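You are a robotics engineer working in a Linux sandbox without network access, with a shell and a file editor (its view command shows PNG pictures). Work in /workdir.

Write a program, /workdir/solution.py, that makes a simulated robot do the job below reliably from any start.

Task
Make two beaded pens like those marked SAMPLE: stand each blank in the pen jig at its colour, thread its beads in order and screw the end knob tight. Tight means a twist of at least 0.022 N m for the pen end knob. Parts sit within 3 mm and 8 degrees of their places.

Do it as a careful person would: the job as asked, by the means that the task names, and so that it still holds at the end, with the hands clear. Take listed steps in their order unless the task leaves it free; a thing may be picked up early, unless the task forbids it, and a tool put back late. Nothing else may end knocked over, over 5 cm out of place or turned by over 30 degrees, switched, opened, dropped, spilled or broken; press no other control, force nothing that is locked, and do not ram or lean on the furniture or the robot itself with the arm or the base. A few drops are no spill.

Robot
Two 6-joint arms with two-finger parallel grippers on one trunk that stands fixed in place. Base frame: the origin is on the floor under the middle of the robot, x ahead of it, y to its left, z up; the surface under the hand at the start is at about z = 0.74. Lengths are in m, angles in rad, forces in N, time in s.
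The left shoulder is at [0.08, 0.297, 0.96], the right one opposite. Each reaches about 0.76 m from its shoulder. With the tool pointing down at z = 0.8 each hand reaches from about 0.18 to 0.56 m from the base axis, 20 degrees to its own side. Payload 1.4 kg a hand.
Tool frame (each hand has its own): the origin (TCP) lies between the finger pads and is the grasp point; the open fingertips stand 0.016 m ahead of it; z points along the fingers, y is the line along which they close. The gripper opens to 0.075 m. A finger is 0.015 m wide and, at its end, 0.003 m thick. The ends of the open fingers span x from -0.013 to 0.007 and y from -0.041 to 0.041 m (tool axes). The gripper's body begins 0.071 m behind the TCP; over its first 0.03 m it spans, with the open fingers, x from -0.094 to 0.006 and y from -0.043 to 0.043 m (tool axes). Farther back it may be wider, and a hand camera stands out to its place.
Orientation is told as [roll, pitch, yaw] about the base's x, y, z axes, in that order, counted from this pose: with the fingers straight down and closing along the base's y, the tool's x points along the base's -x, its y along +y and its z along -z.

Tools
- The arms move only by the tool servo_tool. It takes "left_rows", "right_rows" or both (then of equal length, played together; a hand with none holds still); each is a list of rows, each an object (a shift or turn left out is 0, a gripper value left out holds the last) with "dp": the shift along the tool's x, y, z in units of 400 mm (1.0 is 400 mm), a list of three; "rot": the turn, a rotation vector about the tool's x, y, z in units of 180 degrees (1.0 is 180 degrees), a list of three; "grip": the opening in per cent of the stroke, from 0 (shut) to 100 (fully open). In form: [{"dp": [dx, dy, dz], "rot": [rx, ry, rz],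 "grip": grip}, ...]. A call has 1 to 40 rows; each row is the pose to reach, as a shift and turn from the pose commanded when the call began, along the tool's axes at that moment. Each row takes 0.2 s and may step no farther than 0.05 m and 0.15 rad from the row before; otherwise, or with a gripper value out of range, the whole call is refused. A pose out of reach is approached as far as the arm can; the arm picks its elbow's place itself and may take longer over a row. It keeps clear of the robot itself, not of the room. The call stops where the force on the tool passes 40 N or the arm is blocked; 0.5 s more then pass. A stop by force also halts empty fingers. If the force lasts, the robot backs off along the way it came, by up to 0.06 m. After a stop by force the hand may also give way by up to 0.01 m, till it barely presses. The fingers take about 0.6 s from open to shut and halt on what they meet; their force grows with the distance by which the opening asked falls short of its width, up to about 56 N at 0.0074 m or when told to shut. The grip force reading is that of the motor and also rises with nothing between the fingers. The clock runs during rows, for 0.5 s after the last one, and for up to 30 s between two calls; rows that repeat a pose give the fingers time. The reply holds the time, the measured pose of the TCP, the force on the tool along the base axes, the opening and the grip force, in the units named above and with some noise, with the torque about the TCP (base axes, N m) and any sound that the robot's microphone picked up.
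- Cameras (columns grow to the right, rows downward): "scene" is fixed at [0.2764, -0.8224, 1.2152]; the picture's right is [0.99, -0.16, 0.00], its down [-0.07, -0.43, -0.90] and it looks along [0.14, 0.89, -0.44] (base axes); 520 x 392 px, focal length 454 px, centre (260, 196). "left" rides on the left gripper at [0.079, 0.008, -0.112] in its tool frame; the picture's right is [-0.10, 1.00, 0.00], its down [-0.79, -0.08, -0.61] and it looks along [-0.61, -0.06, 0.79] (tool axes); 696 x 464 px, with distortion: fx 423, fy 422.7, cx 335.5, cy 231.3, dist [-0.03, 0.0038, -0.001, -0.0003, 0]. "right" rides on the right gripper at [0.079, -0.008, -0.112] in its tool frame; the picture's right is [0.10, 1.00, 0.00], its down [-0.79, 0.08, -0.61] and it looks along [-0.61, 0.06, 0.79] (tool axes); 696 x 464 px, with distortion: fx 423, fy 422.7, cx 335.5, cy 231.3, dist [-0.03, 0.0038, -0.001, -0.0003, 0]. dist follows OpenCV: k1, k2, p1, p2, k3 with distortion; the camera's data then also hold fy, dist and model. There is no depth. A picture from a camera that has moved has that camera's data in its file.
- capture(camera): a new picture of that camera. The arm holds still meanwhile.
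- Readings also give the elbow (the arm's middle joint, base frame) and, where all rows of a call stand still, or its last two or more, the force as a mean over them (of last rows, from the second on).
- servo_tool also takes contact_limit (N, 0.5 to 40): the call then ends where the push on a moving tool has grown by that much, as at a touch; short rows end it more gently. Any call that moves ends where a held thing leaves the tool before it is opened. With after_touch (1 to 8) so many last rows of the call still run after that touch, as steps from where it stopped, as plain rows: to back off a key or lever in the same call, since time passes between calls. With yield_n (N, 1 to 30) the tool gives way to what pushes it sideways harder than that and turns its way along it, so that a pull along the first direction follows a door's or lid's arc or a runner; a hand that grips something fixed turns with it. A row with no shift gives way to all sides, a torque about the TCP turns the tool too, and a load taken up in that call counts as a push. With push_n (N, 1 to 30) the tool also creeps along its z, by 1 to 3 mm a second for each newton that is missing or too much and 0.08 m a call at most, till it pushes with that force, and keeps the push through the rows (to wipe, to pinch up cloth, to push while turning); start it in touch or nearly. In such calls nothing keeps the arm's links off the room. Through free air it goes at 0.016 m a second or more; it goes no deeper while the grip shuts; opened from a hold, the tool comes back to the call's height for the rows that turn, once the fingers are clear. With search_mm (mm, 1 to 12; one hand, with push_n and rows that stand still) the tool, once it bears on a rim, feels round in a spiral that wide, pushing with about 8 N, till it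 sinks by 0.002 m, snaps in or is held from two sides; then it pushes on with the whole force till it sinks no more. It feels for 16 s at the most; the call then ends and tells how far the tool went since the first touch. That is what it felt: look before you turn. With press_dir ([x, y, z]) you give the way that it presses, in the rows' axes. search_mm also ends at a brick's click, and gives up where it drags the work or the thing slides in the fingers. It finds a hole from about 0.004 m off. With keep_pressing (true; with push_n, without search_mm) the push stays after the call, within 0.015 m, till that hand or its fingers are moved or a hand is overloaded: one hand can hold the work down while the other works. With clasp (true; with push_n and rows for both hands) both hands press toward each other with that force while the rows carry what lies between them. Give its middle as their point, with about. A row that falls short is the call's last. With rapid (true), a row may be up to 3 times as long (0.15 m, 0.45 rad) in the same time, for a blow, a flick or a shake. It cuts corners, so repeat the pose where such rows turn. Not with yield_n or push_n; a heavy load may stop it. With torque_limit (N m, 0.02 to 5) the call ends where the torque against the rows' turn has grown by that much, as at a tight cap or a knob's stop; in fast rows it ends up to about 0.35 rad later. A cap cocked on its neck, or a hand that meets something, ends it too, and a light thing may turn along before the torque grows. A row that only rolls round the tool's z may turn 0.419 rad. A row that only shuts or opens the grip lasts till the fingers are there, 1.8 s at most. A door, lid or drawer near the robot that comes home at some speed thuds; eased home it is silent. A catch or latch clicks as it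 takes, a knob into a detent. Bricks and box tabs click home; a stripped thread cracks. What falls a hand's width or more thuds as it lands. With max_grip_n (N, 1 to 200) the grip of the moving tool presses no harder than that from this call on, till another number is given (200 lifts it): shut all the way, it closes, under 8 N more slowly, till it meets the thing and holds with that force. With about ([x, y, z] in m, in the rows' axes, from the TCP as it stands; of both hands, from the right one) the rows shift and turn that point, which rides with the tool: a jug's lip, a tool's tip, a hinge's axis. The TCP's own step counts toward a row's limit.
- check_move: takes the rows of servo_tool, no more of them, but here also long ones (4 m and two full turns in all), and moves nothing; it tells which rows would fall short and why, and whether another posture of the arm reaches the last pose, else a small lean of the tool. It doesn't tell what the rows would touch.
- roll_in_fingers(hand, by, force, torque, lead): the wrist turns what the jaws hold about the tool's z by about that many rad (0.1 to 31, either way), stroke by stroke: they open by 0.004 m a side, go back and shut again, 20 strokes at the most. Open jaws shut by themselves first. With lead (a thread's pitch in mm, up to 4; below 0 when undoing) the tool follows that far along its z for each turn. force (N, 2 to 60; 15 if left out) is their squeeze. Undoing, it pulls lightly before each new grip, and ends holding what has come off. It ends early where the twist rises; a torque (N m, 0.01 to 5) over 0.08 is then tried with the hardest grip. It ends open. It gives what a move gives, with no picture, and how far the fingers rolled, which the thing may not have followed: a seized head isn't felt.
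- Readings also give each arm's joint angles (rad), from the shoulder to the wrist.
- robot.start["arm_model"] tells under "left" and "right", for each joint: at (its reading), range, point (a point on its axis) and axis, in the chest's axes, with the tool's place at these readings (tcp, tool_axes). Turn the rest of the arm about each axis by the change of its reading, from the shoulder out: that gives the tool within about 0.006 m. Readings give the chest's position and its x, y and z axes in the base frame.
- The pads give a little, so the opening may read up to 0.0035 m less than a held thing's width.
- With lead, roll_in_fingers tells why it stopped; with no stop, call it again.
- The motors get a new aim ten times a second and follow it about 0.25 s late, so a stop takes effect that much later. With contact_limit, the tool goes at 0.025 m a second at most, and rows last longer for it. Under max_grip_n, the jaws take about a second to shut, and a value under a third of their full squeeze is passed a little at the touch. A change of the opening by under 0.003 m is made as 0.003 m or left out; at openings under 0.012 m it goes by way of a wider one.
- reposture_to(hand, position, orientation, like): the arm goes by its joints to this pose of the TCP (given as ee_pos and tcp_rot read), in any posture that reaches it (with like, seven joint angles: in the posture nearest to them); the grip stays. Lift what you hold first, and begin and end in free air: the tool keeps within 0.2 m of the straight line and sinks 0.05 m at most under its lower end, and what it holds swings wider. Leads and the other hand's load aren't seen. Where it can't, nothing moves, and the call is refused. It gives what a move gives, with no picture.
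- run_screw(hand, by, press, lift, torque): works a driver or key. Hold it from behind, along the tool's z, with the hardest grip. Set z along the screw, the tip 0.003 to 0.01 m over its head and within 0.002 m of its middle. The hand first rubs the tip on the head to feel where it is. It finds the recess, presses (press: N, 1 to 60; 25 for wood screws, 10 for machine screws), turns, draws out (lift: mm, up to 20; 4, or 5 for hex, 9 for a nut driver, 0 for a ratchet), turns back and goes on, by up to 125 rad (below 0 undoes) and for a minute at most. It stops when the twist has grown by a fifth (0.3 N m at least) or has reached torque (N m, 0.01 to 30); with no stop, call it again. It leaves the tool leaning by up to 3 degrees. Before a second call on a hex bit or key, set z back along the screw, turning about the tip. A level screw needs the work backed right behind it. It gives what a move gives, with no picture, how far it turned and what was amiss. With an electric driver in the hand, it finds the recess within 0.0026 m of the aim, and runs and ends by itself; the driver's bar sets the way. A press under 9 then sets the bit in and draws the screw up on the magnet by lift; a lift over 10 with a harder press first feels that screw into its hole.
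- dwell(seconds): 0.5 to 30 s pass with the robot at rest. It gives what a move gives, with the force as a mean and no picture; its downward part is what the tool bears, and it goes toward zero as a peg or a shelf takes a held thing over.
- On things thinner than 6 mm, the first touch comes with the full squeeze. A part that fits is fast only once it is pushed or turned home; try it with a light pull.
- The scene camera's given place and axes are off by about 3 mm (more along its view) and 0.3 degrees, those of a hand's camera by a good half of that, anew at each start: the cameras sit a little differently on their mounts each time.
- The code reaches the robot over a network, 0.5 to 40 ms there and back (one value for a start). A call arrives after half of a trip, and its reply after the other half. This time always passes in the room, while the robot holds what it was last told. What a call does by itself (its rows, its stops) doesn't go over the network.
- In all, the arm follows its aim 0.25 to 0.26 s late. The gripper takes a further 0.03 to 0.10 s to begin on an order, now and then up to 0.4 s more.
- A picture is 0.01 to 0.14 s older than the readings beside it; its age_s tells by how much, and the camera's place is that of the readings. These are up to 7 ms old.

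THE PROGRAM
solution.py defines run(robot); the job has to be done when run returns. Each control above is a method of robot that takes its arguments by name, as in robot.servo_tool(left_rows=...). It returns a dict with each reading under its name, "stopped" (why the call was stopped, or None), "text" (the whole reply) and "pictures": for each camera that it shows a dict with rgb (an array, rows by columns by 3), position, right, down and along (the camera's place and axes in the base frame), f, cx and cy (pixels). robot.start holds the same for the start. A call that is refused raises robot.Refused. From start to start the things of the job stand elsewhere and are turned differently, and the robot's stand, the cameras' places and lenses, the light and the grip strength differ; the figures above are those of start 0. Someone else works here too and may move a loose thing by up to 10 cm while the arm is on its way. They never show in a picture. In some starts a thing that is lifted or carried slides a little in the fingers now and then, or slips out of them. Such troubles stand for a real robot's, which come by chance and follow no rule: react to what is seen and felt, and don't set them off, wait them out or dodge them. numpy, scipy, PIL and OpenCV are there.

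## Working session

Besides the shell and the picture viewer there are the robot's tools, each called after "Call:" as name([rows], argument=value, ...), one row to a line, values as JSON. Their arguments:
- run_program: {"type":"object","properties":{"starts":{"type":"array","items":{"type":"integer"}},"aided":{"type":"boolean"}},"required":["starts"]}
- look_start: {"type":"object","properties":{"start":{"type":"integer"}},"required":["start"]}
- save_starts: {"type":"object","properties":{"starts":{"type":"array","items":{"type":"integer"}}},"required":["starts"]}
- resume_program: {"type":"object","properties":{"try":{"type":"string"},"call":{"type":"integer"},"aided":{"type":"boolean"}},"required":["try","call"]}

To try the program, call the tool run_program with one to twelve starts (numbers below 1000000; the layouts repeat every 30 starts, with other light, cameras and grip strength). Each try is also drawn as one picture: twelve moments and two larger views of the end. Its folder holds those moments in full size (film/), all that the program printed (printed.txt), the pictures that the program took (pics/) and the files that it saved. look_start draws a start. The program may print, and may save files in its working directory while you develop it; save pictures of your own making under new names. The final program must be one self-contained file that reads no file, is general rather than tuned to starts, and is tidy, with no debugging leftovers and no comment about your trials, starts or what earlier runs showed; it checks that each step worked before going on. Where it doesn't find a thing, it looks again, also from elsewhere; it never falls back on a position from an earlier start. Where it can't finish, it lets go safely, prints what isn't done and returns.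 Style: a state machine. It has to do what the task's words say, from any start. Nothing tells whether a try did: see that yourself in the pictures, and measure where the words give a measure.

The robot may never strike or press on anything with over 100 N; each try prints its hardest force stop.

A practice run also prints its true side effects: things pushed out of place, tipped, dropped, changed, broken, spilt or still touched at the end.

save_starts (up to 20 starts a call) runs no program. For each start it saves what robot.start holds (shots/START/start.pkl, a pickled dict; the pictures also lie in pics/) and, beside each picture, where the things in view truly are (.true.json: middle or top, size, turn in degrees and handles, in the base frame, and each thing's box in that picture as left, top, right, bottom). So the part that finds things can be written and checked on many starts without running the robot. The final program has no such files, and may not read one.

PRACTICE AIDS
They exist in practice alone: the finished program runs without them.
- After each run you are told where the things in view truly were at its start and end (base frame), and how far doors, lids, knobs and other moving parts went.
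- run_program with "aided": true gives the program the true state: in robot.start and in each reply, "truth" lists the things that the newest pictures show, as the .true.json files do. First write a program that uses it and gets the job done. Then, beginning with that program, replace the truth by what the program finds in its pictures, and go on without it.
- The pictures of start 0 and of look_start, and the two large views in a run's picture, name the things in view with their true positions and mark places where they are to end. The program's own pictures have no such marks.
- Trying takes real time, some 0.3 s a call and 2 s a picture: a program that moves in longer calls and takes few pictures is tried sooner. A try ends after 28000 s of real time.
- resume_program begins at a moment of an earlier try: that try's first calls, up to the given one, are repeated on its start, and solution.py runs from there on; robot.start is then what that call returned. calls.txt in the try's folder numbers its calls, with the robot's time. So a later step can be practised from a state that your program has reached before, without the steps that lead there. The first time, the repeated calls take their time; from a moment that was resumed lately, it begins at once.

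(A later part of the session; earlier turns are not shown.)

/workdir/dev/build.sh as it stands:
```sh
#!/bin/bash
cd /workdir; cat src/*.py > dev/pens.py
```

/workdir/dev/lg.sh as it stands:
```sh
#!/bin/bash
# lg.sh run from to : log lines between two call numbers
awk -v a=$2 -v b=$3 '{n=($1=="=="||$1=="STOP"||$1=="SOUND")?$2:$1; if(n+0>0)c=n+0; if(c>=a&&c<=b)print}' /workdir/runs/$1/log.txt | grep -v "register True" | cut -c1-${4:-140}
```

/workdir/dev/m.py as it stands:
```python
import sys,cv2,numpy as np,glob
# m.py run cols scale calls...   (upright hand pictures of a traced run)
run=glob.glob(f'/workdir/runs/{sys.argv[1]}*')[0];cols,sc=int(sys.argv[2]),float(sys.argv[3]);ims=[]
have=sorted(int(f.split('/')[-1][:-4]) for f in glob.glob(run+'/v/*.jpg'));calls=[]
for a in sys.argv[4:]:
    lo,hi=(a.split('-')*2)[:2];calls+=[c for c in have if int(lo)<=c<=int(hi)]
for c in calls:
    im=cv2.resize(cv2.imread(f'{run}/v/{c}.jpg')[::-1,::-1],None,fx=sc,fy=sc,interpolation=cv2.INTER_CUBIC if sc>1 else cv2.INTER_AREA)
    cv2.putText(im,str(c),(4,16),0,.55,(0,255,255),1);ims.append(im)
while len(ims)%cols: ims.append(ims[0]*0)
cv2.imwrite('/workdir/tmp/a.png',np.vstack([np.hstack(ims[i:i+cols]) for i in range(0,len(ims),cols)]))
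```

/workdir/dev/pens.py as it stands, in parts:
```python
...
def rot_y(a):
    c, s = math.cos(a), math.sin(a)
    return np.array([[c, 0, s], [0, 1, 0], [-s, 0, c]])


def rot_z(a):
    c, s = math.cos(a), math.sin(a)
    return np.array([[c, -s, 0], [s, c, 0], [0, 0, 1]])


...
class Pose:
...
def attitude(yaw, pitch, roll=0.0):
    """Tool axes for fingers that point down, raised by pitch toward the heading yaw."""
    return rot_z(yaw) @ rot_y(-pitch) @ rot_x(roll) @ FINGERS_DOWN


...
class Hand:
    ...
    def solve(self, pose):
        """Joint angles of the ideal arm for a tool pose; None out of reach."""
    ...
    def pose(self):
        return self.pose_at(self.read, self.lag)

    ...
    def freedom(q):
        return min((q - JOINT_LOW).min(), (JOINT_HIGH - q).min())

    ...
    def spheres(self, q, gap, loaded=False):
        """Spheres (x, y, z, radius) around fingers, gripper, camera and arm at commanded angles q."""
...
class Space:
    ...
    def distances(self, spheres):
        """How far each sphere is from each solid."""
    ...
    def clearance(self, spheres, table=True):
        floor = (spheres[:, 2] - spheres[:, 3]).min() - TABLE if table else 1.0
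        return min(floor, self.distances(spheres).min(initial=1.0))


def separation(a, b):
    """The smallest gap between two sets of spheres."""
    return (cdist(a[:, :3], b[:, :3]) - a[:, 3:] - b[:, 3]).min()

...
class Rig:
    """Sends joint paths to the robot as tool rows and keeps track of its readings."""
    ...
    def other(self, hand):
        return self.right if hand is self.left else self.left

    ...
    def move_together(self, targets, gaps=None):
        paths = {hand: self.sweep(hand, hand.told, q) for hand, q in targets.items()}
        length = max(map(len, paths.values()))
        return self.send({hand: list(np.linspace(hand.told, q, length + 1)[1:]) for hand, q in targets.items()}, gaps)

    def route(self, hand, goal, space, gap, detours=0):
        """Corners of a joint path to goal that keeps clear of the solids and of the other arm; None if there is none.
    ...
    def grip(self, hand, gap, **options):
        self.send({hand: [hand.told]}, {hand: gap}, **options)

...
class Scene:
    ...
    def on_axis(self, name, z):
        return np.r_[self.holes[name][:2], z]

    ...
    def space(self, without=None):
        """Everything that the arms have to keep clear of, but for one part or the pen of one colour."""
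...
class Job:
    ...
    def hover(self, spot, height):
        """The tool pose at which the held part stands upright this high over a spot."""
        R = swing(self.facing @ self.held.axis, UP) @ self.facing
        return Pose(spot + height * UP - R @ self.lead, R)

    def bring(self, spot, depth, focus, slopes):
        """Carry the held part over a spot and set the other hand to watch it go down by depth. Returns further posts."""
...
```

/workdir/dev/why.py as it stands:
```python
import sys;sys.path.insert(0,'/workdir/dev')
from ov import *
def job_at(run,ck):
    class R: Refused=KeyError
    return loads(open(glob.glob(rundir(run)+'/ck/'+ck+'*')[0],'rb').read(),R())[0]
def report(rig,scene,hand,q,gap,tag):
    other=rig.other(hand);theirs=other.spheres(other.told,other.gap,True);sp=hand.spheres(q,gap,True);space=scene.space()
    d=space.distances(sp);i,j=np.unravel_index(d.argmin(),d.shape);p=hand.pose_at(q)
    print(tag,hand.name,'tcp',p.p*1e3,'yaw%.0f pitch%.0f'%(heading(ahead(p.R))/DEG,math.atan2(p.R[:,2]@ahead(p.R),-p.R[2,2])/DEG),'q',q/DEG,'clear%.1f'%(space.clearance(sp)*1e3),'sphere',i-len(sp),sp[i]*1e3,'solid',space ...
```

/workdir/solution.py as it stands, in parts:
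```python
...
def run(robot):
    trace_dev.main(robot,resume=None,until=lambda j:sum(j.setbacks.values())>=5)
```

View /workdir/tmp/a.png

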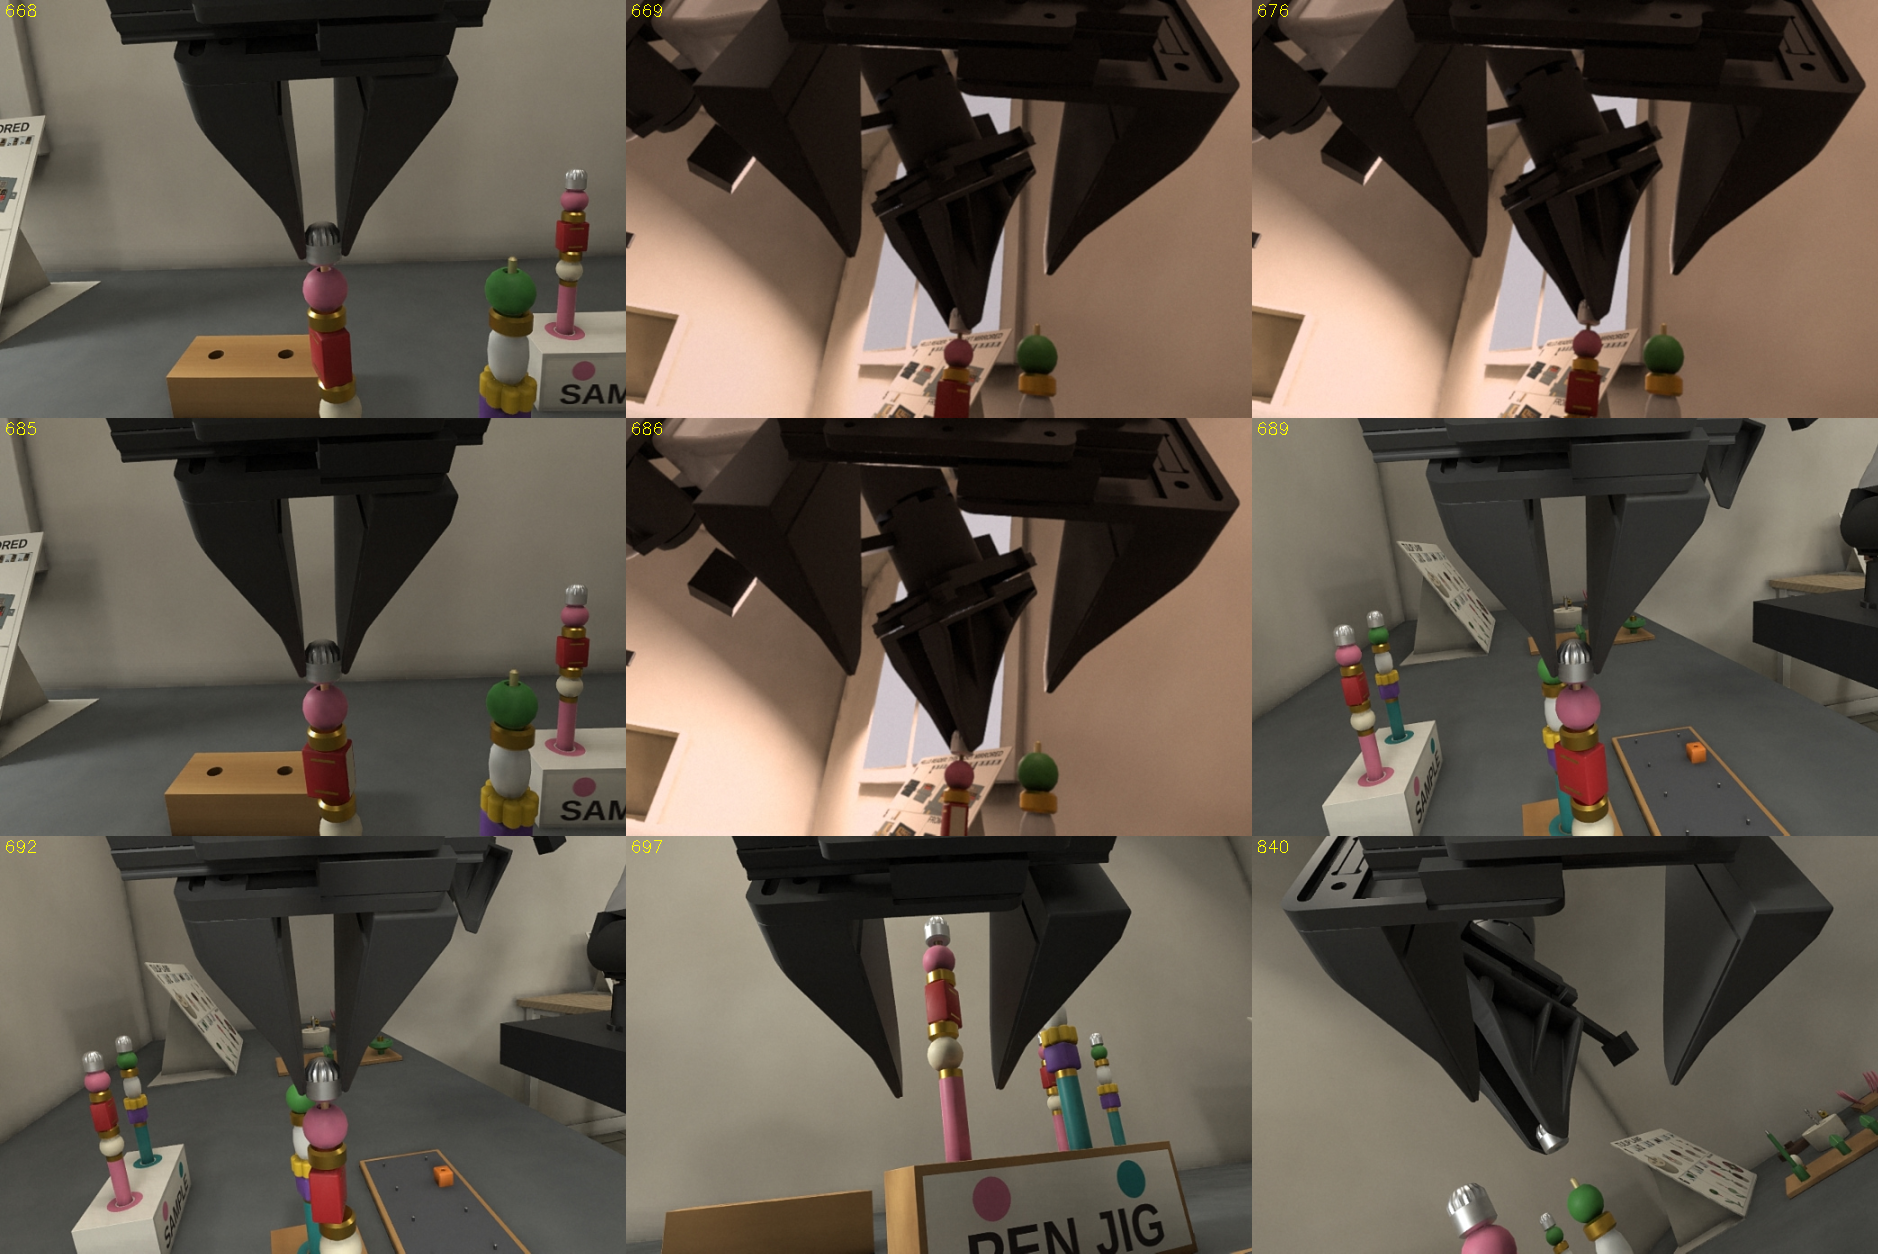

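```bash
cd /workdir; cat > dev/picks.py <<'E'
import sys,glob,re,collections
rows=collections.defaultdict(list)
for pat in sys.argv[1:]:
  for f in sorted(glob.glob(f'/workdir/runs/{pat}*/log.txt')):
    L=open(f).read().split('\n');run=f.split('/')[-2]
    for i,l in enumerate(L):
        if l.startswith('==') and ' pick ' in l:
            blk=[]
            for m in L[i+1:]:
                if m.startswith('=='): break
                blk.append(m)
            step=re.search(r"\('(\w+)', (-?\d)\)",l);n,k=step[1],int(step[2])
            kind={'pink':['cream','gold','book','gold','ball','knob','blank'],'teal':['cube','daisy','barrel','gold','ball','knob','blank']}[n][k]
            g=next((m.strip()[6:] for m in blk if 'grasp' in m),'');gr=next((m.split('grip')[1] for m in blk if ' grip ' in m),'')
            h=next((re.sub(r'seen\S+ ','',m.split('n1')[1]) for m in blk if 'follow_held' in m),'');lo=[m for m in blk if 'follow_loose' in m];se=[m for m in blk if 'settle' in m]
            rows[kind].append(f"{run[:3]}/{run[9:]}:{l.split()[1]} {g} |{gr} |{h} | {lo[-1].split(' e')[-1] if lo else ''} {se[-1].split('miss')[1] if se else ''}")
for k,v in rows.items():
    print(k);print(*[re.sub(' +',' ',x) for x in v],sep='\n')
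E
python dev/picks.py 027 028 035 | awk '/^[a-z]/{k=$1} k=="ball"||k=="cream"||k=="cube"||k=="barrel"||k=="book"' | cut -c1-170
```

```text
cube
028/4:183 left -6/35 g14 z4>-41/35 | 14.6 F15.6 z748.0 | q2.04 loc[ 2. 0.2 11.7] tilt8.6 e[ 2.4 -0.5 -1.8] T1 | [ 1.9 -0.4 -2.4] T0 [ 0.6 0.7 -0.2]
028/7:434 left -18/35 g14 z4>-34/35 | 14.7 F15.0 z756.4 | q1.93 loc[ 3. -0.1 11.5] tilt0.8 e[ 4.3 -1.7 -1.2] T1 | [ 3.4 -2.2 -2.1] T0 [-0.3 -0.3 0.9]
028/9:420 right -3/35 g14 z4>16/35 | 14.6 F14.8 z757.7 | q2.24 loc[ 2.5 0.1 11.7] tilt7.8 e[ 1.1 1.4 -0.2] T1 | [ 0.2 1.7 -0.6] T0 [-0.1 0.6 1.6]
035/31:202 right 85/25 g14 z5>22/25 | 14.7 F16.2 z758.9 | q2.33 loc[ 0.6 0.3 12.1] tilt0.9 e[1. 3. 1.] T1 | [-0.6 2.7 0.8] T0 [ 0.8 -0.4 0.2]
035/33:294 right 82/25 g14 z4>16/25 | 14.8 F14.1 z759.1 | q2.61 loc[ 1.8 0.1 12.9] tilt1.1 e[-0.7 4.9 0.2] T1 | [-0.7 5. 0.7] T0 [1.3 0.1 1. ]
035/33:402 right -9/30 g12 z4>RELAY | 14.8 F12.7 z749.9 | q2.76 loc[ 2.2 0. 11.6] tilt78.4 e[1.4 0.9 1. ] T90 | [-0.3 1.9 0.1] T90 [-0.4 0.5 -0.3]
035/33:425 left -10/3 g14 z4>-19/95 | 14.4 F15.9 z748.2 | q3.09 loc[ 0.3 -0.3 14.8] tilt93.0 e[ 4.3 -1.6 -4.1] T91 | [ 4.7 -1.5 -3.8] T90 [-0.2 -0.2 1.4]
035/33:711 right 67/25 g14 z4>16/25 | 14.8 F16.4 z750.9 | q2.54 loc[ 1.4 0. 12.6] tilt0.8 e[0.8 5. 0.7] T1 | [0.2 5. 0.4] T0 [ 0.7 0.1 -0.6]
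035/35:486 right 72/25 g14 z5>22/25 | 14.7 F15.8 z757.8 | q2.65 loc[ 2.2 0.2 12.3] tilt0.9 e[ 2.1 3.6 -0.1] T2 | [ 1. 3.4 -0.2] T0 [-0.1 0.9 -0.5]
035/37:451 left -19/35 g14 z4>-34/35 | 14.7 F17.0 z756.0 | q2.19 loc[ 1.2 -0. 11.4] tilt0.7 e[ 1.9 -1.5 -0.5] T1 | [ 1.6 -1.8 -0.9] T0 [ 0. -0. 0.4]
035/48:186 right 79/30 g14 z5>22/30 | 14.8 F14.6 z760.1 | q2.20 loc[ 1.9 0.2 13.3] tilt0.8 e[-0.9 3.7 -0.2] T2 | [-0.3 3.4 1.1] T0 [1.1 0.6 0.2]
barrel
028/4:264 right 20/25 g14 z1>27/25 | 13.9 F16.8 z750.2 | q1.81 loc[ 1.6 -0.2 9.7] tilt0.3 e[-1.3 -0.3 0.4] T179 | [-1.1 -0.8 -0.1] T180 [ 0. -0.2 0.1]
028/7:528 left -40/35 g14 z1>-34/35 | 14.0 F16.0 z751.6 | q1.53 loc[-0.1 -0.1 10.2] tilt12.9 e[-0.6 -1.8 1.1] T1 | [-1.1 -0.7 0.9] T0 [ 0.6 -0.3 -0.3]
028/7:550 right 50/25 g14 z1>27/25 | 14.1 F16.8 z750.4 | q1.67 loc[0.6 0.1 9.1] tilt0.5 e[-1.7 0. 0.7] T1 | [-1.5 -0.9 1.2] T0 [-0.1 0.7 -0.5]
028/9:491 right 20/25 g14 z1>16/25 | 14.0 F12.4 z753.3 | q1.69 loc[ 1.6 -0. 10.7] tilt0.5 e[-0.2 1.3 1.3] T1 | [-1.4 0.6 1.9] T0 [-0.1 0.8 -0.5]
035/31:275 right 10/25 g14 z1>22/25 | 14.2 F15.7 z748.2 | q1.03 loc[-0.3 0.3 9.3] tilt0.7 e[ 1.9 0.4 -1.4] T1 | [ 0.8 1.2 -1.6] T0 [ 0.3 -0.4 -1.1]
035/33:780 right 20/25 g14 z2>16/25 | 14.0 F16.3 z761.5 | q1.26 loc[ 1. 0. 11.6] tilt0.4 e[0.8 1. 0.9] T1 | [-0.1 0.8 1.5] T0 [-0.5 0.7 0.5]
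035/35:562 right 10/25 g14 z1>22/25 | 14.3 F14.8 z753.5 | q0.65 loc[ 2.1 0.9 10.6] tilt0.4 e[1.2 0.7 2. ] T0 | [0.1 0.6 2.3] T0 [-0.4 -0.4 1.4]
035/37:527 left -50/40 g14 z1>-34/40 | 14.1 F16.7 z751.3 | q1.01 loc[ 1.3 0.3 10.7] tilt0.7 e[-0.4 -0.3 0.5] T1 | [-1.1 -1. 1. ] T0 [ 0. -0.1 1.4]
035/48:262 right 5/40 g12 z3>RELAY | 20.9 F14.7 z749.3 | q0.87 loc[-0.6 0.5 14.1] tilt84.9 e[-0. 2.6 0.3] T84 | [-0.6 1.5 -0.2] T85 [-0.3 0.2 0.4]
ball
028/4:335 None | | | 
028/4:390 None | | | 
028/4:590 right 40/25 g14 z1>34/25 | 17.0 F16.3 z749.3 | q2.52 loc[ 1. 0.1 10. ] tilt0.7 e[ 0.2 -0.3 1. ] T1 | [-1.4 -0.5 0.9] T0 [-0.2 0.6 0.7]
028/4:639 None | | | 
028/7:387 left -40/25 g14 z1>-35/25 | 16.7 F16.2 z749.5 | q2.37 loc[ 1.4 -0.3 10.3] tilt0.8 e[ 0.5 -2.2 0.6] T1 | [-0.1 -2.3 -0.1] T0 [-0.2 -0.9 -0.9]
028/7:625 None | | | 
028/7:680 None | | | 
028/7:735 None | | | 
028/9:374 right 30/25 g14 z1>24/25 | 17.0 F11.5 z749.9 | q2.49 loc[ 0.5 0.2 10.8] tilt0.9 e[-1.5 1.8 1.2] T1 | [-1.8 1. 0.9] T0 [-0.9 0.1 0.4]
028/9:558 right 30/25 g14 z1>16/25 | 17.0 F11.1 z750.4 | q2.34 loc[ 1.9 0.3 10.2] tilt0.5 e[-0.9 0.6 2. ] T0 | [-0.8 1. 1.4] T0 [-0.3 0.6 0.5]
035/31:409 left -20/40 g14 z1>-44/40 | 17.0 F16.2 z747.1 | q1.86 loc[ 1.1 0.4 10.3] tilt1.0 e[ 0.4 -0.5 -0.8] T1 | [ 0.1 -1.2 -1.9] T0 [0.2 1. 0.2]
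035/31:605 left -10/30 g14 z1>-39/30 | 16.9 F15.8 z747.7 | q2.14 loc[ 1.6 -0.1 10.2] tilt0.9 e[ 0.5 -2.6 -0.3] T1 | [-0. -1.7 -1.7] T0 [ 0.8 -0.4 0.6]
035/33:258 right 30/25 g14 z1>24/25 | 16.8 F16.1 z751.5 | q2.33 loc[ 1.1 0.1 11.2] tilt0.2 e[-0.6 1.7 2.4] T0 | [-0.7 1.4 1.9] T0 [0.2 0.3 1.1]
035/33:846 right -50/35 g14 z1>16/35 | 16.8 F16.6 z749.5 | q2.27 loc[ 2.1 0.1 12.2] tilt0.5 e[ 2.4 -1.4 -1.1] T180 | [ 1.9 -1.5 -1.5] T180 [0.7 1.7 1.9]
035/35:629 left -30/40 g14 z1>-44/40 | 16.8 F14.4 z747.0 | q1.84 loc[ 2.8 -0.1 9.7] tilt1.1 e[ 0.9 0. -1.8] T1 | [ 1.6 0.6 -3.7] T0 [ 0.8 -0. 1.1]
035/35:706 right 40/25 g14 z1>29/25 | 16.8 F14.1 z750.4 | q2.57 loc[2.2 0.3 9.8] tilt0.9 e[0.4 1.6 2.6] T1 | [-0.7 0.9 1.6] T0 [-0.4 0.5 0.4]
035/37:56 right 0/30 g14 z1>27/30 | | | 58 follow_loose None 
035/37:108 right 0/30 g14 z3>27/30 | | | 110 follow_loose None 
035/37:408 left -40/25 g14 z1>-35/25 | 16.8 F15.5 z750.0 | q2.13 loc[-0.2 -0.3 10.8] tilt0.7 e[-1.5 0.3 1.6] T1 | [-1.5 -0.2 1.1] T0 [0.1 0. 1.2]
035/37:597 None | | | 
035/37:652 None | | | 
cream
028/4:445 right -10/25 g14 z1>34/25 | 16.7 F17.1 z748.5 | q2.17 loc[1.7 0.1 9.7] tilt0.7 e[-0.4 -0.7 0.1] T1 | [-1.5 -1.7 0.2] T0 [0.6 0.4 0.5]
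028/7:179 right 10/30 g14 z1>34/30 | 16.7 F15.4 z757.1 | q2.05 loc[ 1.9 0.3 10.7] tilt0.5 e[ 0.7 -0.8 0.1] T1 | [ 0.5 0.1 -0.4] T0 [ 0.3 -0.1 0.9]
028/9:208 right -10/25 g14 z1>24/25 | 16.7 F12.3 z758.5 | q1.33 loc[ 1.1 0.1 10.6] tilt0.4 e[-0.2 0.7 1.8] T0 | [-0.4 0.9 1.5] T0 [-0.1 0.4 0.5]
035/31:123 right 40/54 g14 z4>29/20 | 15.1 F15.1 z755.9 | q0.62 loc[ 9.8 3.2 14.7] tilt41.5 e[ 0.6 6.4 -1.1] T65 | [ 0. 1.9 -0.4] T38 [ 0.7 -0.6 3. ]
035/31:452 right 88/-19 g14 z1>15/80 | 16.7 F15.3 z759.7 | q2.10 loc[2. 0.1 8.1] tilt85.3 e[ 0.7 -0.3 2.4] T98 | [ 0.3 -0.9 4.7] T100 [-0.6 -0.3 -0. ]
035/33:117 right 0/25 g14 z1>24/25 | 16.8 F15.7 z757.1 | q2.03 loc[2.7 0.2 9.8] tilt0.3 e[ 1.1 0.3 -0. ] T1 | [0.5 0.2 0.3] T0 [ 0.6 -0.2 -0.2]
035/35:123 right 0/25 g14 z1>29/25 | 17.0 F15.4 z755.3 | q1.91 loc[ 1.2 0.2 10.3] tilt0.8 e[ 1. -1.3 -1.3] T1 | [-0. -0.9 -1.5] T0 [-0.5 0.7 0.4]
035/37:246 right 10/30 g14 z1>34/30 | 16.8 F16.0 z756.2 | q1.66 loc[2. 0.3 9.5] tilt0.9 e[-0.6 -0.1 1. ] T1 | [-0.6 0.2 -0.2] T0 [-0.3 0.5 -0.3]
035/48:344 right 0/25 g14 z1>29/25 | 16.8 F15.3 z755.0 | q1.94 loc[ 1.5 0.3 10.5] tilt0.9 e[ 2.1 1. -1.2] T1 | [ 0.2 0.8 -1.9] T0 [ 0.1 0.7 -0.4]
book
028/4:523 left -29/30 g14 z4>-35/30 | 11.6 F21.1 z750.9 | q1.65 loc[-0.2 -0.1 12.2] tilt0.7 e[ 1.3 -0.4 -2.2] T1 | [ 1.6 -0.1 -3.2] T0 [0.7 0.7 0.2]
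028/7:282 left -40/25 g14 z4>-35/25 | 11.6 F22.1 z761.3 | q1.89 loc[ 1.8 0. 13.5] tilt0.9 e[ 2. -0.9 -0.5] T1 | [ 1.7 -1.6 -1.9] T0 [0.1 0.3 1.2]
028/9:300 left -33/45 g14 z4>-43/45 | 17.8 F17.5 z748.7 | q2.13 loc[ 1.8 -0.1 8.9] tilt0.8 e[ 2.2 -1.8 -2.2] T1 | [ 0.3 -1.1 -3.6] T0 [1.1 1.1 0.4]
035/31:524 left -52/30 g14 z4>-39/30 | 17.7 F15.6 z751.7 | q2.69 loc[ 2.2 0.2 10.6] tilt0.7 e[ 0.5 -1.2 -0.6] T0 | [ 0.4 -1.3 -1.3] T0 [-0.2 -0.3 0.5]
035/33:186 right 50/25 g14 z4>24/25 | 11.7 F21.4 z762.5 | q1.72 loc[ 1.7 -0.1 11.1] tilt0.7 e[-1.4 1.6 2.2] T2 | [-1.4 1.8 1.4] T0 [ 1.1 -0.5 0.7]
035/35:212 left -29/3 g14 z4>-81/95 | 11.5 F20.2 z750.9 | q2.52 loc[ 0.2 0.1 11.2] tilt94.2 e[ 1. -0.6 1.1] T90 | [0.6 0.2 0. ] T90 [0.6 0.2 1.4]
035/37:324 left -40/25 g14 z4>-35/25 | 11.7 F22.0 z758.9 | q1.85 loc[ 0.6 -0.1 11.7] tilt0.9 e[ 2.1 -2.1 -1.5] T1 | [ 1.4 -1.8 -2.1] T0 [-0.5 0.7 -0.4]
```

```bash
cd /workdir; sh dev/lg.sh 035_start33 294 345 150; sh dev/lg.sh 035_start33 395 480 150 | grep -v settle
```

```text
   294 locate purple cube q1.84 at[422.3  68.2 754.6] tilt0 e[ 1.3  0.2 -0.4] T0
== 294 pick ('teal', 0) t430 real463
   grasp right 82/25 g14 z4>16/25
   297 follow_loose d[-2.5  4.9  0.3] e[-1.2  5.1 -0.1] T0
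   298 settle n1 miss[ 1.5 -1.2  3. ]
   299 follow_loose d[-2.2  4.7  0.8] e[-1.   4.9  0.4] T0
   303 settle n4 miss[1.3 0.1 1. ]
   304 follow_loose d[0.2 0.1 0.3] e[-0.7  5.   0.7] T0
   305 grip 14.8 F14.1 z759.1
   307 follow_held n1 q2.61 seen0.53 loc[ 1.8  0.1 12.9] tilt1.1 e[-0.7  4.9  0.2] T1
== 307 thread ('teal', 0) t451 real477
   310 settle n1 miss[-0.7  1.4  0. ]
   312 follow_held n2 q2.17 seen0.52 loc[ 1.9  0.1 13. ] tilt0.4 e[ 5.9  1.  -2.6] T2
   312 find_marks rod q1.00 seen1.00 d[-1.5 -2.1  1. ] at[ 496.3 -176.5  911. ] foot[ 0.6  3.5 11.9]
   316 settle n4 miss[0.1 0.6 0.5]
   318 follow_held n2 q1.99 seen0.57 loc[ 1.9  0.1 13.2] tilt0.3 e[ 5.3  1.1 -3.7] T2
   318 find_marks rod q0.91 seen0.94 d[-1.5 -0.2 -2. ] at[ 494.7 -176.8  909. ] foot[1.8 1.  5.8]
   321 settle n3 miss[-0.   0.1 -0.7]
   323 follow_held n2 q2.02 seen0.56 loc[ 2.   0.1 13.3] tilt0.1 e[ 5.7  1.4 -2.7] T2
   323 find_marks rod q0.90 seen0.95 d[-2.8 -1.  -2.6] at[ 491.9 -177.8  906.4] foot[2.7 1.1 5.3]
   326 settle n3 miss[0.2 0.2 1.2]
   328 follow_held n2 q2.04 seen0.55 loc[ 2.   0.2 13.2] tilt0.1 e[ 5.2  1.6 -3.4] T2
   328 find_marks rod q0.87 seen0.96 d[-1.2 -0.1 -1.8] at[ 490.7 -177.9  904.6] foot[1.4 0.4 6.6]
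   331 follow_held n2 q2.08 seen0.55 loc[ 2.   0.2 13.1] tilt0.2 e[ 5.   1.5 -3.3] T2
   331 find_marks rod q0.69 seen0.28 d[-0.4 -0.1  0. ] at[ 490.3 -178.   904.6] foot[ 1.7  0.5 -7.3]
   SOUND 333 heard: thud
   336 shows_part teal 0 False
   343 shows_part teal 0 False
   343 shows_part teal -1 True
thread: the purple cube is not on its place
== 343 recover ('teal', 0) t498 real521
   398 locate purple cube q1.69 at[ 428.2 -105.   748.2] tilt85 e[-0.8 -0.   1.2] T90
   402 locate purple cube q1.49 at[ 428.  -104.4  747.8] tilt84 e[-1.   0.6  0.8] T90
== 402 pick ('teal', 0) t583 real604
   grasp right -9/30 g12 z4>RELAY
   404 follow_loose d[ 1.2  1.  -1.7] e[ 0.2  1.6 -0.9] T90
   406 follow_loose d[ 0.8  0.9 -0.5] e[-0.2  1.6  0.3] T90
   409 follow_loose d[-0.1  0.3 -0.2] e[-0.3  1.9  0.1] T90
   410 grip 14.8 F12.7 z749.9
   412 follow_held n1 q2.76 seen0.51 loc[ 2.2  0.  11.6] tilt78.4 e[1.4 0.9 1. ] T90
== 412 set_down ('teal', 0) t595 real614
== 417 inspect ('teal', 0) t603 real621
   421 locate purple cube q1.69 at[329.1 -38.5 750.4] tilt86 e[-0.9  1.5  3.4] T90
   425 locate purple cube q1.68 at[329.5 -38.4 750.4] tilt88 e[-0.5  1.6  3.4] T90
== 425 pick ('teal', 0) t617 real629
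   grasp left -10/3 g14 z4>-19/95
   428 follow_loose d[ 2.9 -2.2 -2.3] e[ 2.4 -0.6  1.2] T90
   430 follow_loose d[ 2.6 -1.8 -2.8] e[ 2.1 -0.2  0.6] T90
   433 follow_loose d[ 0.8 -0.8 -2. ] e[ 3.  -1.1 -1.3] T90
   438 follow_loose d[ 1.4  0.2 -1.6] e[ 4.4 -0.9 -3. ] T90
   441 follow_loose d[ 0.4 -0.6 -0.8] e[ 4.7 -1.5 -3.8] T90
   442 grip 14.4 F15.9 z748.2
   444 follow_held n1 q3.09 seen0.50 loc[ 0.3 -0.3 14.8] tilt93.0 e[ 4.3 -1.6 -4.1] T91
== 444 thread ('teal', 0) t641 real644
   449 register False
   449 follow_held n1 q1.81 seen0.51 loc[ 0.1 -0.3 14.6] tilt0.4 e[10.7  1.7  3.7] T3
   449 find_marks rod q1.96 seen1.00 d[ 4.8  1.9 -4.3] at[ 502.5 -172.5  905.7] foot[-3.8 -0.8 20.5]
   458 register False
   458 follow_held n1 q1.69 seen0.50 loc[ 0.1 -0.2 14.6] tilt0.3 e[8.3 0.3 2.1] T3
   458 find_marks rod q1.76 seen1.00 d[ 1.5 -2.5 -1.3] at[ 504.  -175.   904.4] foot[-1.7  2.3  7.2]
   468 register False
   468 follow_held n1 q1.69 seen0.50 loc[ 0.1 -0.2 14.6] tilt0.7 e[9.  0.1 1.7] T3
   468 find_marks rod q1.65 seen1.00 d[ 0.9 -0.4 -0.9] at[ 504.9 -175.4  903.5] foot[-0.8 -0.5  7.6]
   478 register False
   478 follow_held n1 q1.62 seen0.50 loc[ 0.1 -0.3 14.6] tilt0.8 e[8.9 0.6 2.4] T3
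   478 find_marks rod q1.62 seen1.00 d[ 0.7 -0.9 -0.3] at[ 505.5 -176.3  903.3] foot[-0.6 -0.2  8.6]
```

```bash
cd /workdir; rm -f tmp/a.png; python dev/ov.py 6 find_marks 035_start33:312-331 035_start33:449-458; cp tmp/a.png tmp/b.png;  python dev/m.py 035_start33 3 0.8 311-312 330 448-449 457
```

```text
(no output)
```

View /workdir/tmp/b.png

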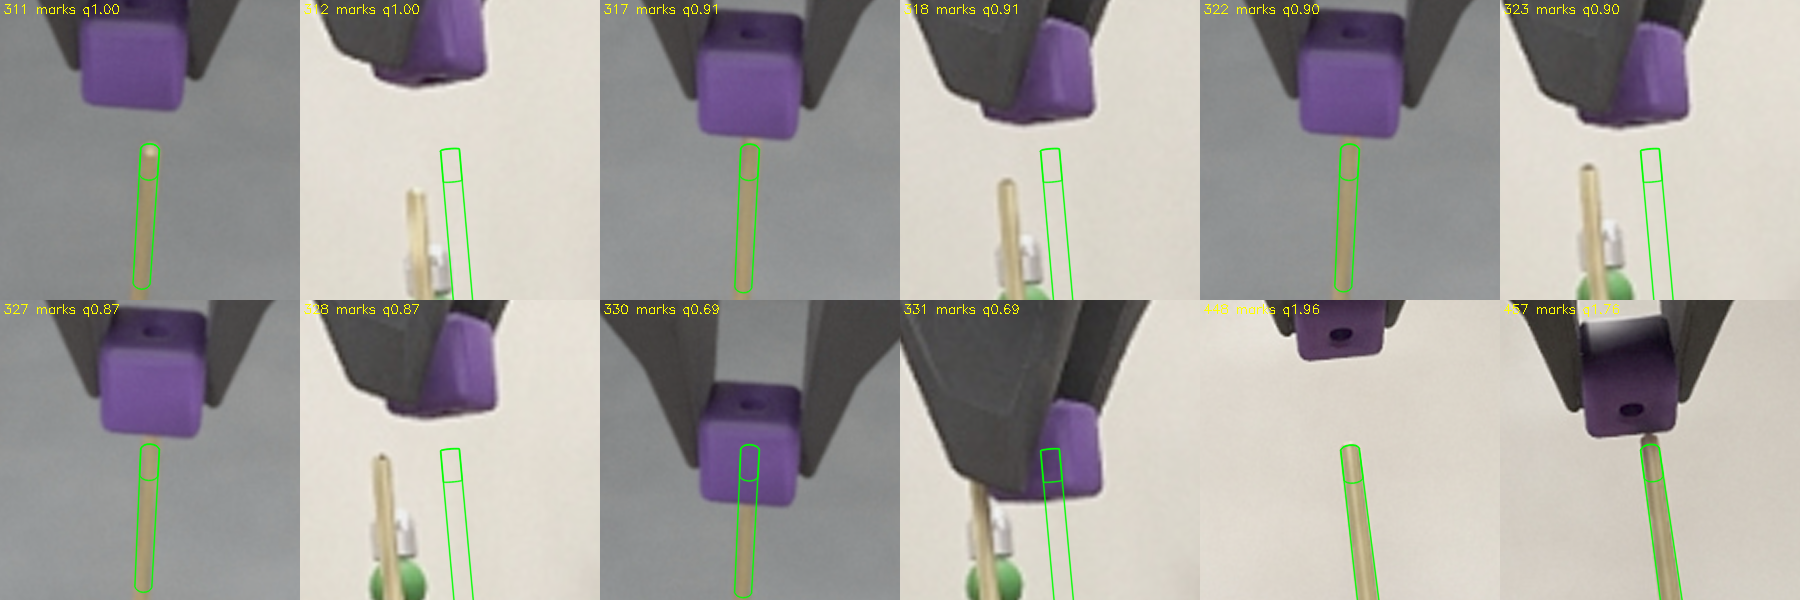

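View /workdir/tmp/a.png

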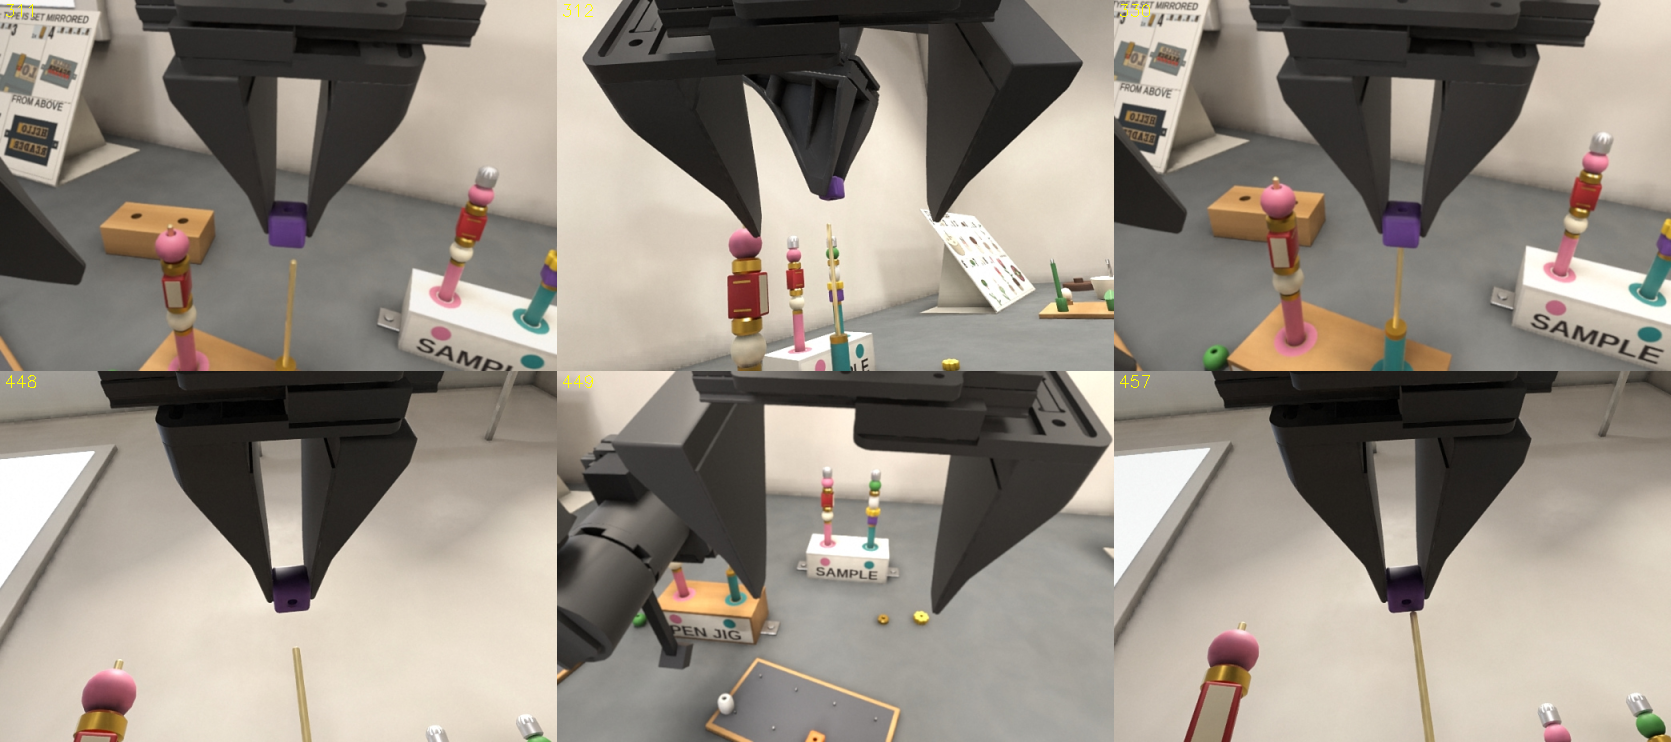

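```bash
cd /workdir; cat >> dev/why.py <<'E'
def dry():
    def send(s,paths,gaps=None,**o):
        for h,p in paths.items():
            h.told=p[-1].copy();h.read=h.told.copy()
            if gaps and gaps.get(h): h.gap=gaps[h]
    Rig.send=send;Rig.playable=lambda s,h,p:len(p)
E
cat > /tmp/t.py <<'E'
import sys;sys.path.insert(0,'/workdir/dev')
from why import *
dry()
j=job_at('035_start33','444_thr')
rig=j.rig
tp=Job.take_post
def mytp(s,h,posts):
    L=list(itertools.islice(posts,40));print(len(L))
    for q in L[:8]:
        report(rig,j.scene,h,q,FULL_GAP,str(bool(rig.route(h,q,j.scene.space(),FULL_GAP))))
Job.take_post=mytp
tip=j.scene.on_axis(j.name,TIP)
j.bring(tip,j.descent,tip,(-8,3,14,26))
for h in rig.hands: report(rig,j.scene,h,h.told,h.gap,'now')
E
python /tmp/t.py
```

```text
0
now left tcp [ 483.1 -174.5  943.9] yaw2 pitch97 q [ 61.5  63.4  71.8 -61.2 151.  -15.4] clear23.5 sphere -17 [ 497.6 -174.1  945.7   12.2] solid [ 497.8 -174.4  740.   910.     4.     0.     0.     0. ] sep73.1
now right tcp [ 291.9 -330.4 1004.1] yaw-0 pitch18 q [ -7.7 -14.8 112.3  65.4  87.7  -7.3] clear176.4 sphere -108 [ 292.2 -291.4  989.6    1.5] solid [ 342.5 -303.3  748.   763.     0.     7.5    7.5 1303.9] sep73.1
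```

```bash
cd /workdir; cat > /tmp/t.py <<'E'
import sys;sys.path.insert(0,'/workdir/dev')
from why import *
dry()
j=job_at('035_start33','444_thr')
rig=j.rig;hand=rig.right;other=rig.left
tip=j.scene.on_axis(j.name,TIP);j.go(other,j.hover(tip,.028))
space=j.scene.space();theirs=other.spheres(other.reach(j.hover(tip,0)),other.gap)
for bearing in range(-24,180,12):
  out=[]
  for slope,reach in itertools.product((-8,3,14,26,40),(.2,.28,.34,.42)):
    sight=attitude(bearing*DEG,math.pi/2-slope*DEG);best='.'
    for dip,lean in itertools.product((0.15,-0.08,-0.3),(0,-0.45,0.45)):
        R=sight@rot_z(lean)@rot_y(dip-math.asin(hand.mount.R[0,2]));pose=Pose(tip-reach*sight[:,2]-R@hand.mount.p,R)
        q=hand.solve(pose)
        if q is None or hand.freedom(q)<.12: continue
        sp=hand.spheres(q,FULL_GAP);beam=np.array([(*(tip-d*sight[:,2]),0.004+0.03*d) for d in np.arange(0.01,reach,0.006)])
        apart=space.distances(np.r_[tip,.004][None])[0]>0
        c='c' if space.clearance(sp)<.015 else 's' if separation(sp,theirs)<.025 else 'b' if (space.distances(beam)[:,apart]<=0).any() else 'h' if separation(beam,theirs)<=0 else 'Y'
        if '.csbhY'.index(c)>'.csbhY'.index(best): best=c
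    out.append(best)
  print(bearing,' '.join(''.join(out[i:i+4]) for i in range(0,20,4)))
print(j.held.pose.p, j.hover(tip,0).p-tip)
E
python /tmp/t.py
```

```text
-24 ssss ssss ssss sssh hshh
-12 ssss ssss ssss sshh hshh
0 ssss sssh sssh sshh sshh
12 sss. sssh sshh sshh sshh
24 sssh sssh sshh sshh hhhh
36 sshh sshh sshh sshh hhhh
48 shhh shhh sshh sshh shhh
60 shhh shhh shhh shhh hshh
72 shh. shhh shh. shhh shhh
84 sh.. shh. sh.. shh. shh.
96 s... s... s... s... sh..
108 .... .... .... .... ....
120 .... .... .... .... ....
132 .... .... .... .... ....
144 .... .... .... .... ....
156 .... .... .... .... ....
168 .... .... .... .... ....
[ 0. -0.  0.] [-0. -0.  0.]
```

```bash
cd /workdir; sh dev/lg.sh 035_start48 250 300 170; awk '$1>=270 && $1<=292' runs/035_start48/moves.txt | cut -c1-200 | sed 's/dq.*gap/gap/'; sh dev/lg.sh 035_start48 380 422 170 | grep -v "stops so"
```

```text
   253 shows_part teal 1 True
== 253 inspect ('teal', 2) t418 real482
   258 locate cream ball q0.95 at[ 460.9 -147.3  749.8] tilt162 e[-11.1 167.7  -6.2] T0
   258 locate white barrel q1.48 at[ 458.1 -144.6  748.3] tilt83 e[-1.9  0.4  1.3] T85
   258 locate end knob q1.01 at[ 458.9 -149.1  748. ] tilt90 e[ -86.1 -271.1    0. ] T0
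   262 locate cream ball q0.82 at[ 460.7 -146.7  749.2] tilt0 e[-11.3 168.3  -6.8] T0
   262 locate white barrel q1.49 at[ 458.3 -144.   748. ] tilt85 e[-1.7  1.   1. ] T85
   262 locate end knob q1.03 at[ 457.8 -147.6  749.2] tilt90 e[ -87.2 -269.6    1.2] T0
== 262 pick ('teal', 2) t445 real500
   grasp right 5/40 g12 z3>RELAY
   264 follow_loose d[-0.8 -0.7  0.1] e[-2.5  0.3  1.1] T85
   265 settle n1 miss[0.3 0.  1.6]
   266 follow_loose d[ 1.   0.  -1.3] e[-0.7  1.  -0.3] T85
   269 settle n3 miss[-0.3  0.2  0.4]
   270 follow_loose d[0.2 0.5 0.1] e[-0.6  1.5 -0.2] T85
   271 grip 20.9 F14.7 z749.3
   273 follow_held n1 q0.87 seen0.66 loc[-0.6  0.5 14.1] tilt84.9 e[-0.   2.6  0.3] T84
== 273 set_down ('teal', 2) t458 real512
   TEXT 274 right hand out of reach, approached as far as the arm can: row 7 (row 7: the arm would meet the robot's body; short by 0.03 m and 0.017 rad)
   TEXT 275 right hand out of reach, approached as far as the arm can: row 3 (row 3: the arm would meet the robot's body; short by 0.007 m and 0.0 rad)
   TEXT 276 right hand out of reach, approached as far as the arm can: row 1 (row 1: the arm would meet the robot's body; short by 0.023 m and 0.017 rad)
   276 settle n2 miss[ 49.9 -24.2  17.5]
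   TEXT 277 right hand out of reach, approached as far as the arm can: row 3 (row 3: the arm would meet the robot's body; short by 0.004 m and 0.0 rad)
== 279 inspect ('teal', 2) t466 real520
   283 locate cream ball None
   283 locate white barrel None
   283 locate end knob None
   287 locate cream ball None
   287 locate white barrel None
   287 locate end knob None
== 287 inspect ('teal', 2) t480 real531
   STOP 288 stopped in row 9 (right hand): the force on the tool passed its limit at 43 N (the readings are from after the
   TEXT 288 stops so far: 1, the hardest at 43 N
   TEXT 288 stopped in row 9 (right hand): the force on the tool passed its limit at 43 N (the readings are from after the stop); the commanded pose is now the measured o
inspect: the right hand was stopped: stopped in row 9 (right hand): the force on the tool passed its limit at 43 N (the readings are from after the stop); the commanded p
== 288 recover ('teal', 2) t484 real533
   TEXT 289 stops so far: 1, the hardest at 43 N
   TEXT 291 stops so far: 1, the hardest at 43 N
   TEXT 293 stops so far: 1, the hardest at 43 N
   294 shows_part teal 1 True
== 294 survey ('teal', 2) t495 real542
   TEXT 295 stops so far: 1, the hardest at 43 N
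   TEXT 296 stops so far: 1, the hardest at 43 N
   TEXT 297 stops so far: 1, the hardest at 43 N
   TEXT 298 stops so far: 1, the hardest at 43 N
   TEXT 301 stops so far: 1, the hardest at 43 N
   TEXT 304 stops so far: 1, the hardest at 43 N
   TEXT 307 stops so far: 1, the hardest at 43 N
   TEXT 310 stops so far: 1, the hardest at 43 N
   TEXT 313 stops so far: 1, the hardest at 43 N
   TEXT 316 stops so far: 1, the hardest at 43 N
   TEXT 319 stops so far: 1, the hardest at 43 N
   TEXT 322 stops so far: 1, the hardest at 43 N
   TEXT 325 stops so far: 1, the hardest at 43 N
   TEXT 328 stops so far: 1, the hardest at 43 N
   TEXT 331 stops so far: 1, the hardest at 43 N
   TEXT 334 stops so far: 1, the hardest at 43 N
   TEXT 337 stops so far: 1, the hardest at 43 N
271 r 1 t456.1 grip [ 455.2 -143.9  749.3] lag [1.3 0.8 2.1] gap20.9 F [-0.3, 0.4, -0.1] {'max_grip_n': 18.0}
272 r 7 t458.1 grip [ 452.8 -144.8  794.9] lag [-1.  -0.1 -2.2] gap20.9 F [-1.1, -0.9, -1.0] 
274 r 9 t460.5 grip [329.5 -26.  790.5] lag [ 48.7 -25.4   0.3] gap20.9 F [-0.4, -1.9, 0.4] 
275 r 4 t461.7 grip [330.5 -24.6 774.5] lag [ 49.7 -24.1  17.4] gap20.9 F [-0.2, 1.0, 1.3] 
276 r 5 t462.4 grip [330.5 -24.6 774.5] lag [ 88.9 -36.9  29.6] gap20.9 F [-0.1, 0.5, 0.2] 
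277 r 5 t463.5 grip [329.8 -25.4 772.2] lag [ 88.2 -37.5  36.3] gap20.9 F [-0.6, 0.7, 1.6] 
278 r 1 t464.4 grip [329.5 -25.5 771.7] lag [ 87.9 -37.6  35.9] gap35.7 F [-0.1, 0.1, 0.6] 
279 r 7 t466.4 grip [331.1 -27.1 817.6] lag [ 89.6 -39.   31.8] gap35.7 F [-1.0, -0.9, -1.9] 
280 r 5 t468.1 grip [357.6 -25.3 798.5] lag [ 90.7 -37.4  34.5] gap74.8 F [-1.7, -2.1, 1.0] 
282 r 27 t474.4 grip [390.1 -54.5 799.3] lag [ 90.2 -38.6  35.3] gap74.8 F [0.2, 0.1, 0.9] 
284 r 12 t477.7 grip [371.5 -59.4 799.4] lag [ 92.7 -38.3  35.4] gap74.8 F [0.5, 0.0, 0.4] 
286 r 9 t480.3 grip [358.3 -53.8 800.5] lag [ 90.7 -40.4  36.5] gap74.8 F [1.0, 0.3, 0.7] 
288 r 16 t483.6 grip [410.8 -99.7 834.7] lag [-0.4  0.7  0. ] gap71.1 F [-3.5, 2.9, 0.2] 
289 r 9 t486.1 grip [ 470.  -175.8  859.5] lag [  3.4 -16.2   1.3] gap75.1 F [-3.4, -0.7, -0.1] 
291 r 12 t489.1 grip [ 462.3 -123.8  858. ] lag [  8.3 -16.5  -0.1] gap75.1 F [-1.2, -1.2, 1.4] 
   380 shows_part pink 0 True
== 380 inspect ('pink', 1) t604 real646
   385 locate gold spacer q1.74 at[ 481.4 -168.   745.5] tilt161 e[-1.6  1.  -1.5] T29
   385 locate yellow daisy q0.94 at[ 481.1 -168.6  744.2] tilt0 e[ -18.9  -40.6 -109.8] T2
   389 locate gold spacer q1.48 at[ 482.1 -167.5  745.2] tilt21 e[-0.9  1.5 -1.8] T29
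   389 locate yellow daisy q0.72 at[ 481.3 -168.5  744.3] tilt0 e[ -18.7  -40.5 -109.7] T2
== 389 pick ('pink', 1) t627 real660
   grasp right -84/-21 g12 z7>RELAY
   391 follow_loose d[ 0.1  1.2 -2. ] e[-0.8  2.7 -3.7] T29
   392 settle n1 miss[-0.2 -0.4  1.3]
   393 follow_loose d[ 0.1  1.2 -2. ] e[-0.8  2.7 -3.7] T29
   396 settle n3 miss[-0.4  0.5  1.2]
   397 follow_loose d[ 0.1  0.1 -0.5] e[-0.8  2.7 -4.2] T29
   398 grip 14.8 F14.9 z750.7
   400 follow_held n1 q1.26 seen0.61 loc[-2.9 -0.6 15.3] tilt19.9 e[ 0.9  1.2 -3.4] T17
== 400 set_down ('pink', 1) t650 real679
   402 settle n1 miss[ 0.1 -0.2  0.6]
== 405 inspect ('pink', 1) t659 real685
   TEXT 408 right hand out of reach, approached as far as the arm can: row 16 (row 16: the arm would meet the robot's body; short by 0.021 m and 0.0 rad)
   409 locate gold spacer q1.04 at[ 270.9 -224.1  744. ] tilt0 e[ 1.9 -3.1  0. ] T0
   409 locate yellow daisy None
== 409 pick ('pink', 1) t666 real689
   grasp left -70/30 g14 z4>-39/30
   413 follow_loose d[-2.5  0.6  0. ] e[-0.5 -2.5  0. ] T0
   414 settle n1 miss[5.2 1.1 3.5]
   415 follow_loose d[-3.4  1.3  1.4] e[-1.5 -1.8  1.4] T0
   419 settle n4 miss[1.  0.6 2.6]
   420 follow_loose d[-1.   0.8  1.3] e[-2.4 -1.   2.7] T0
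   421 grip 0.0 F40.0 z751.9
pick: the fingers did not close on the gold spacer as expected
== 422 recover ('pink', 1) t687 real700
```

```bash
cd /workdir; sh dev/build.sh; cat > solution.py <<'E'
import sys;sys.path.insert(0,'/workdir/dev')
from trace_dev import *
def run(robot):
    rig=Rig(robot);rng=np.random.default_rng(0);out=[]
    for h in rig.hands: rig.move_together({h:h.rest})
    def probe(h,q,tag):
        path=list(np.linspace(h.told,q,41)[1:])
        try: t=robot.check_move(**rig.rows(h,path))['text']
        except robot.Refused as e: return
        o=rig.other(h);out.append((tag,h.name,np.array([h.told]+path),o.told.copy(),h.gap,o.gap,t))
    for h in rig.hands:
        n=0
        while n<130:
            q=h.solve(Pose(np.array([rng.uniform(.18,.36),rng.uniform(-.25,.3)*h.side,rng.uniform(.75,.95)]),attitude(rng.uniform(-1.6,1.2)*h.side,rng.uniform(-.4,1.7),rng.normal()*.2)))
            if q is None or h.freedom(q)<.05: continue
            probe(h,q,'body');n+=1
    for k in range(14):
        o=rig.hands[k%2];h=rig.other(o);rig.move_together({h:h.rest})
        while True:
            p=Pose(np.array([.48,rng.uniform(-.1,.1),1.02]),attitude(rng.uniform(-1.4,.1)*o.side,rng.uniform(.3,1.4),rng.normal()*.2));q=o.solve(p)
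            if q is not None and o.freedom(q)>.1 and separation(o.spheres(q,.075),h.spheres(h.told,.075))>.07: break
        rig.move_together({o:q},{o:(.075,.012)[k//2%2]});rig.grip(h,(.075,.075,.02)[k%3]);n=0
        while n<22:
            q=h.solve(Pose(p.p+rng.normal(size=3)*.035-[.02,0,.02],attitude(rng.uniform(-1.4,.1)*h.side,rng.uniform(.3,1.4),rng.normal()*.2)))
            if q is None or h.freedom(q)<.05: continue
            probe(h,q,'arm');n+=1
        rig.move_together({o:o.rest})
    pickle.dump(out,open('probe.pkl','wb'));print(len(out));print(out[3][-1]);print(out[-1][-1])
E
```

```text
(no output)
```

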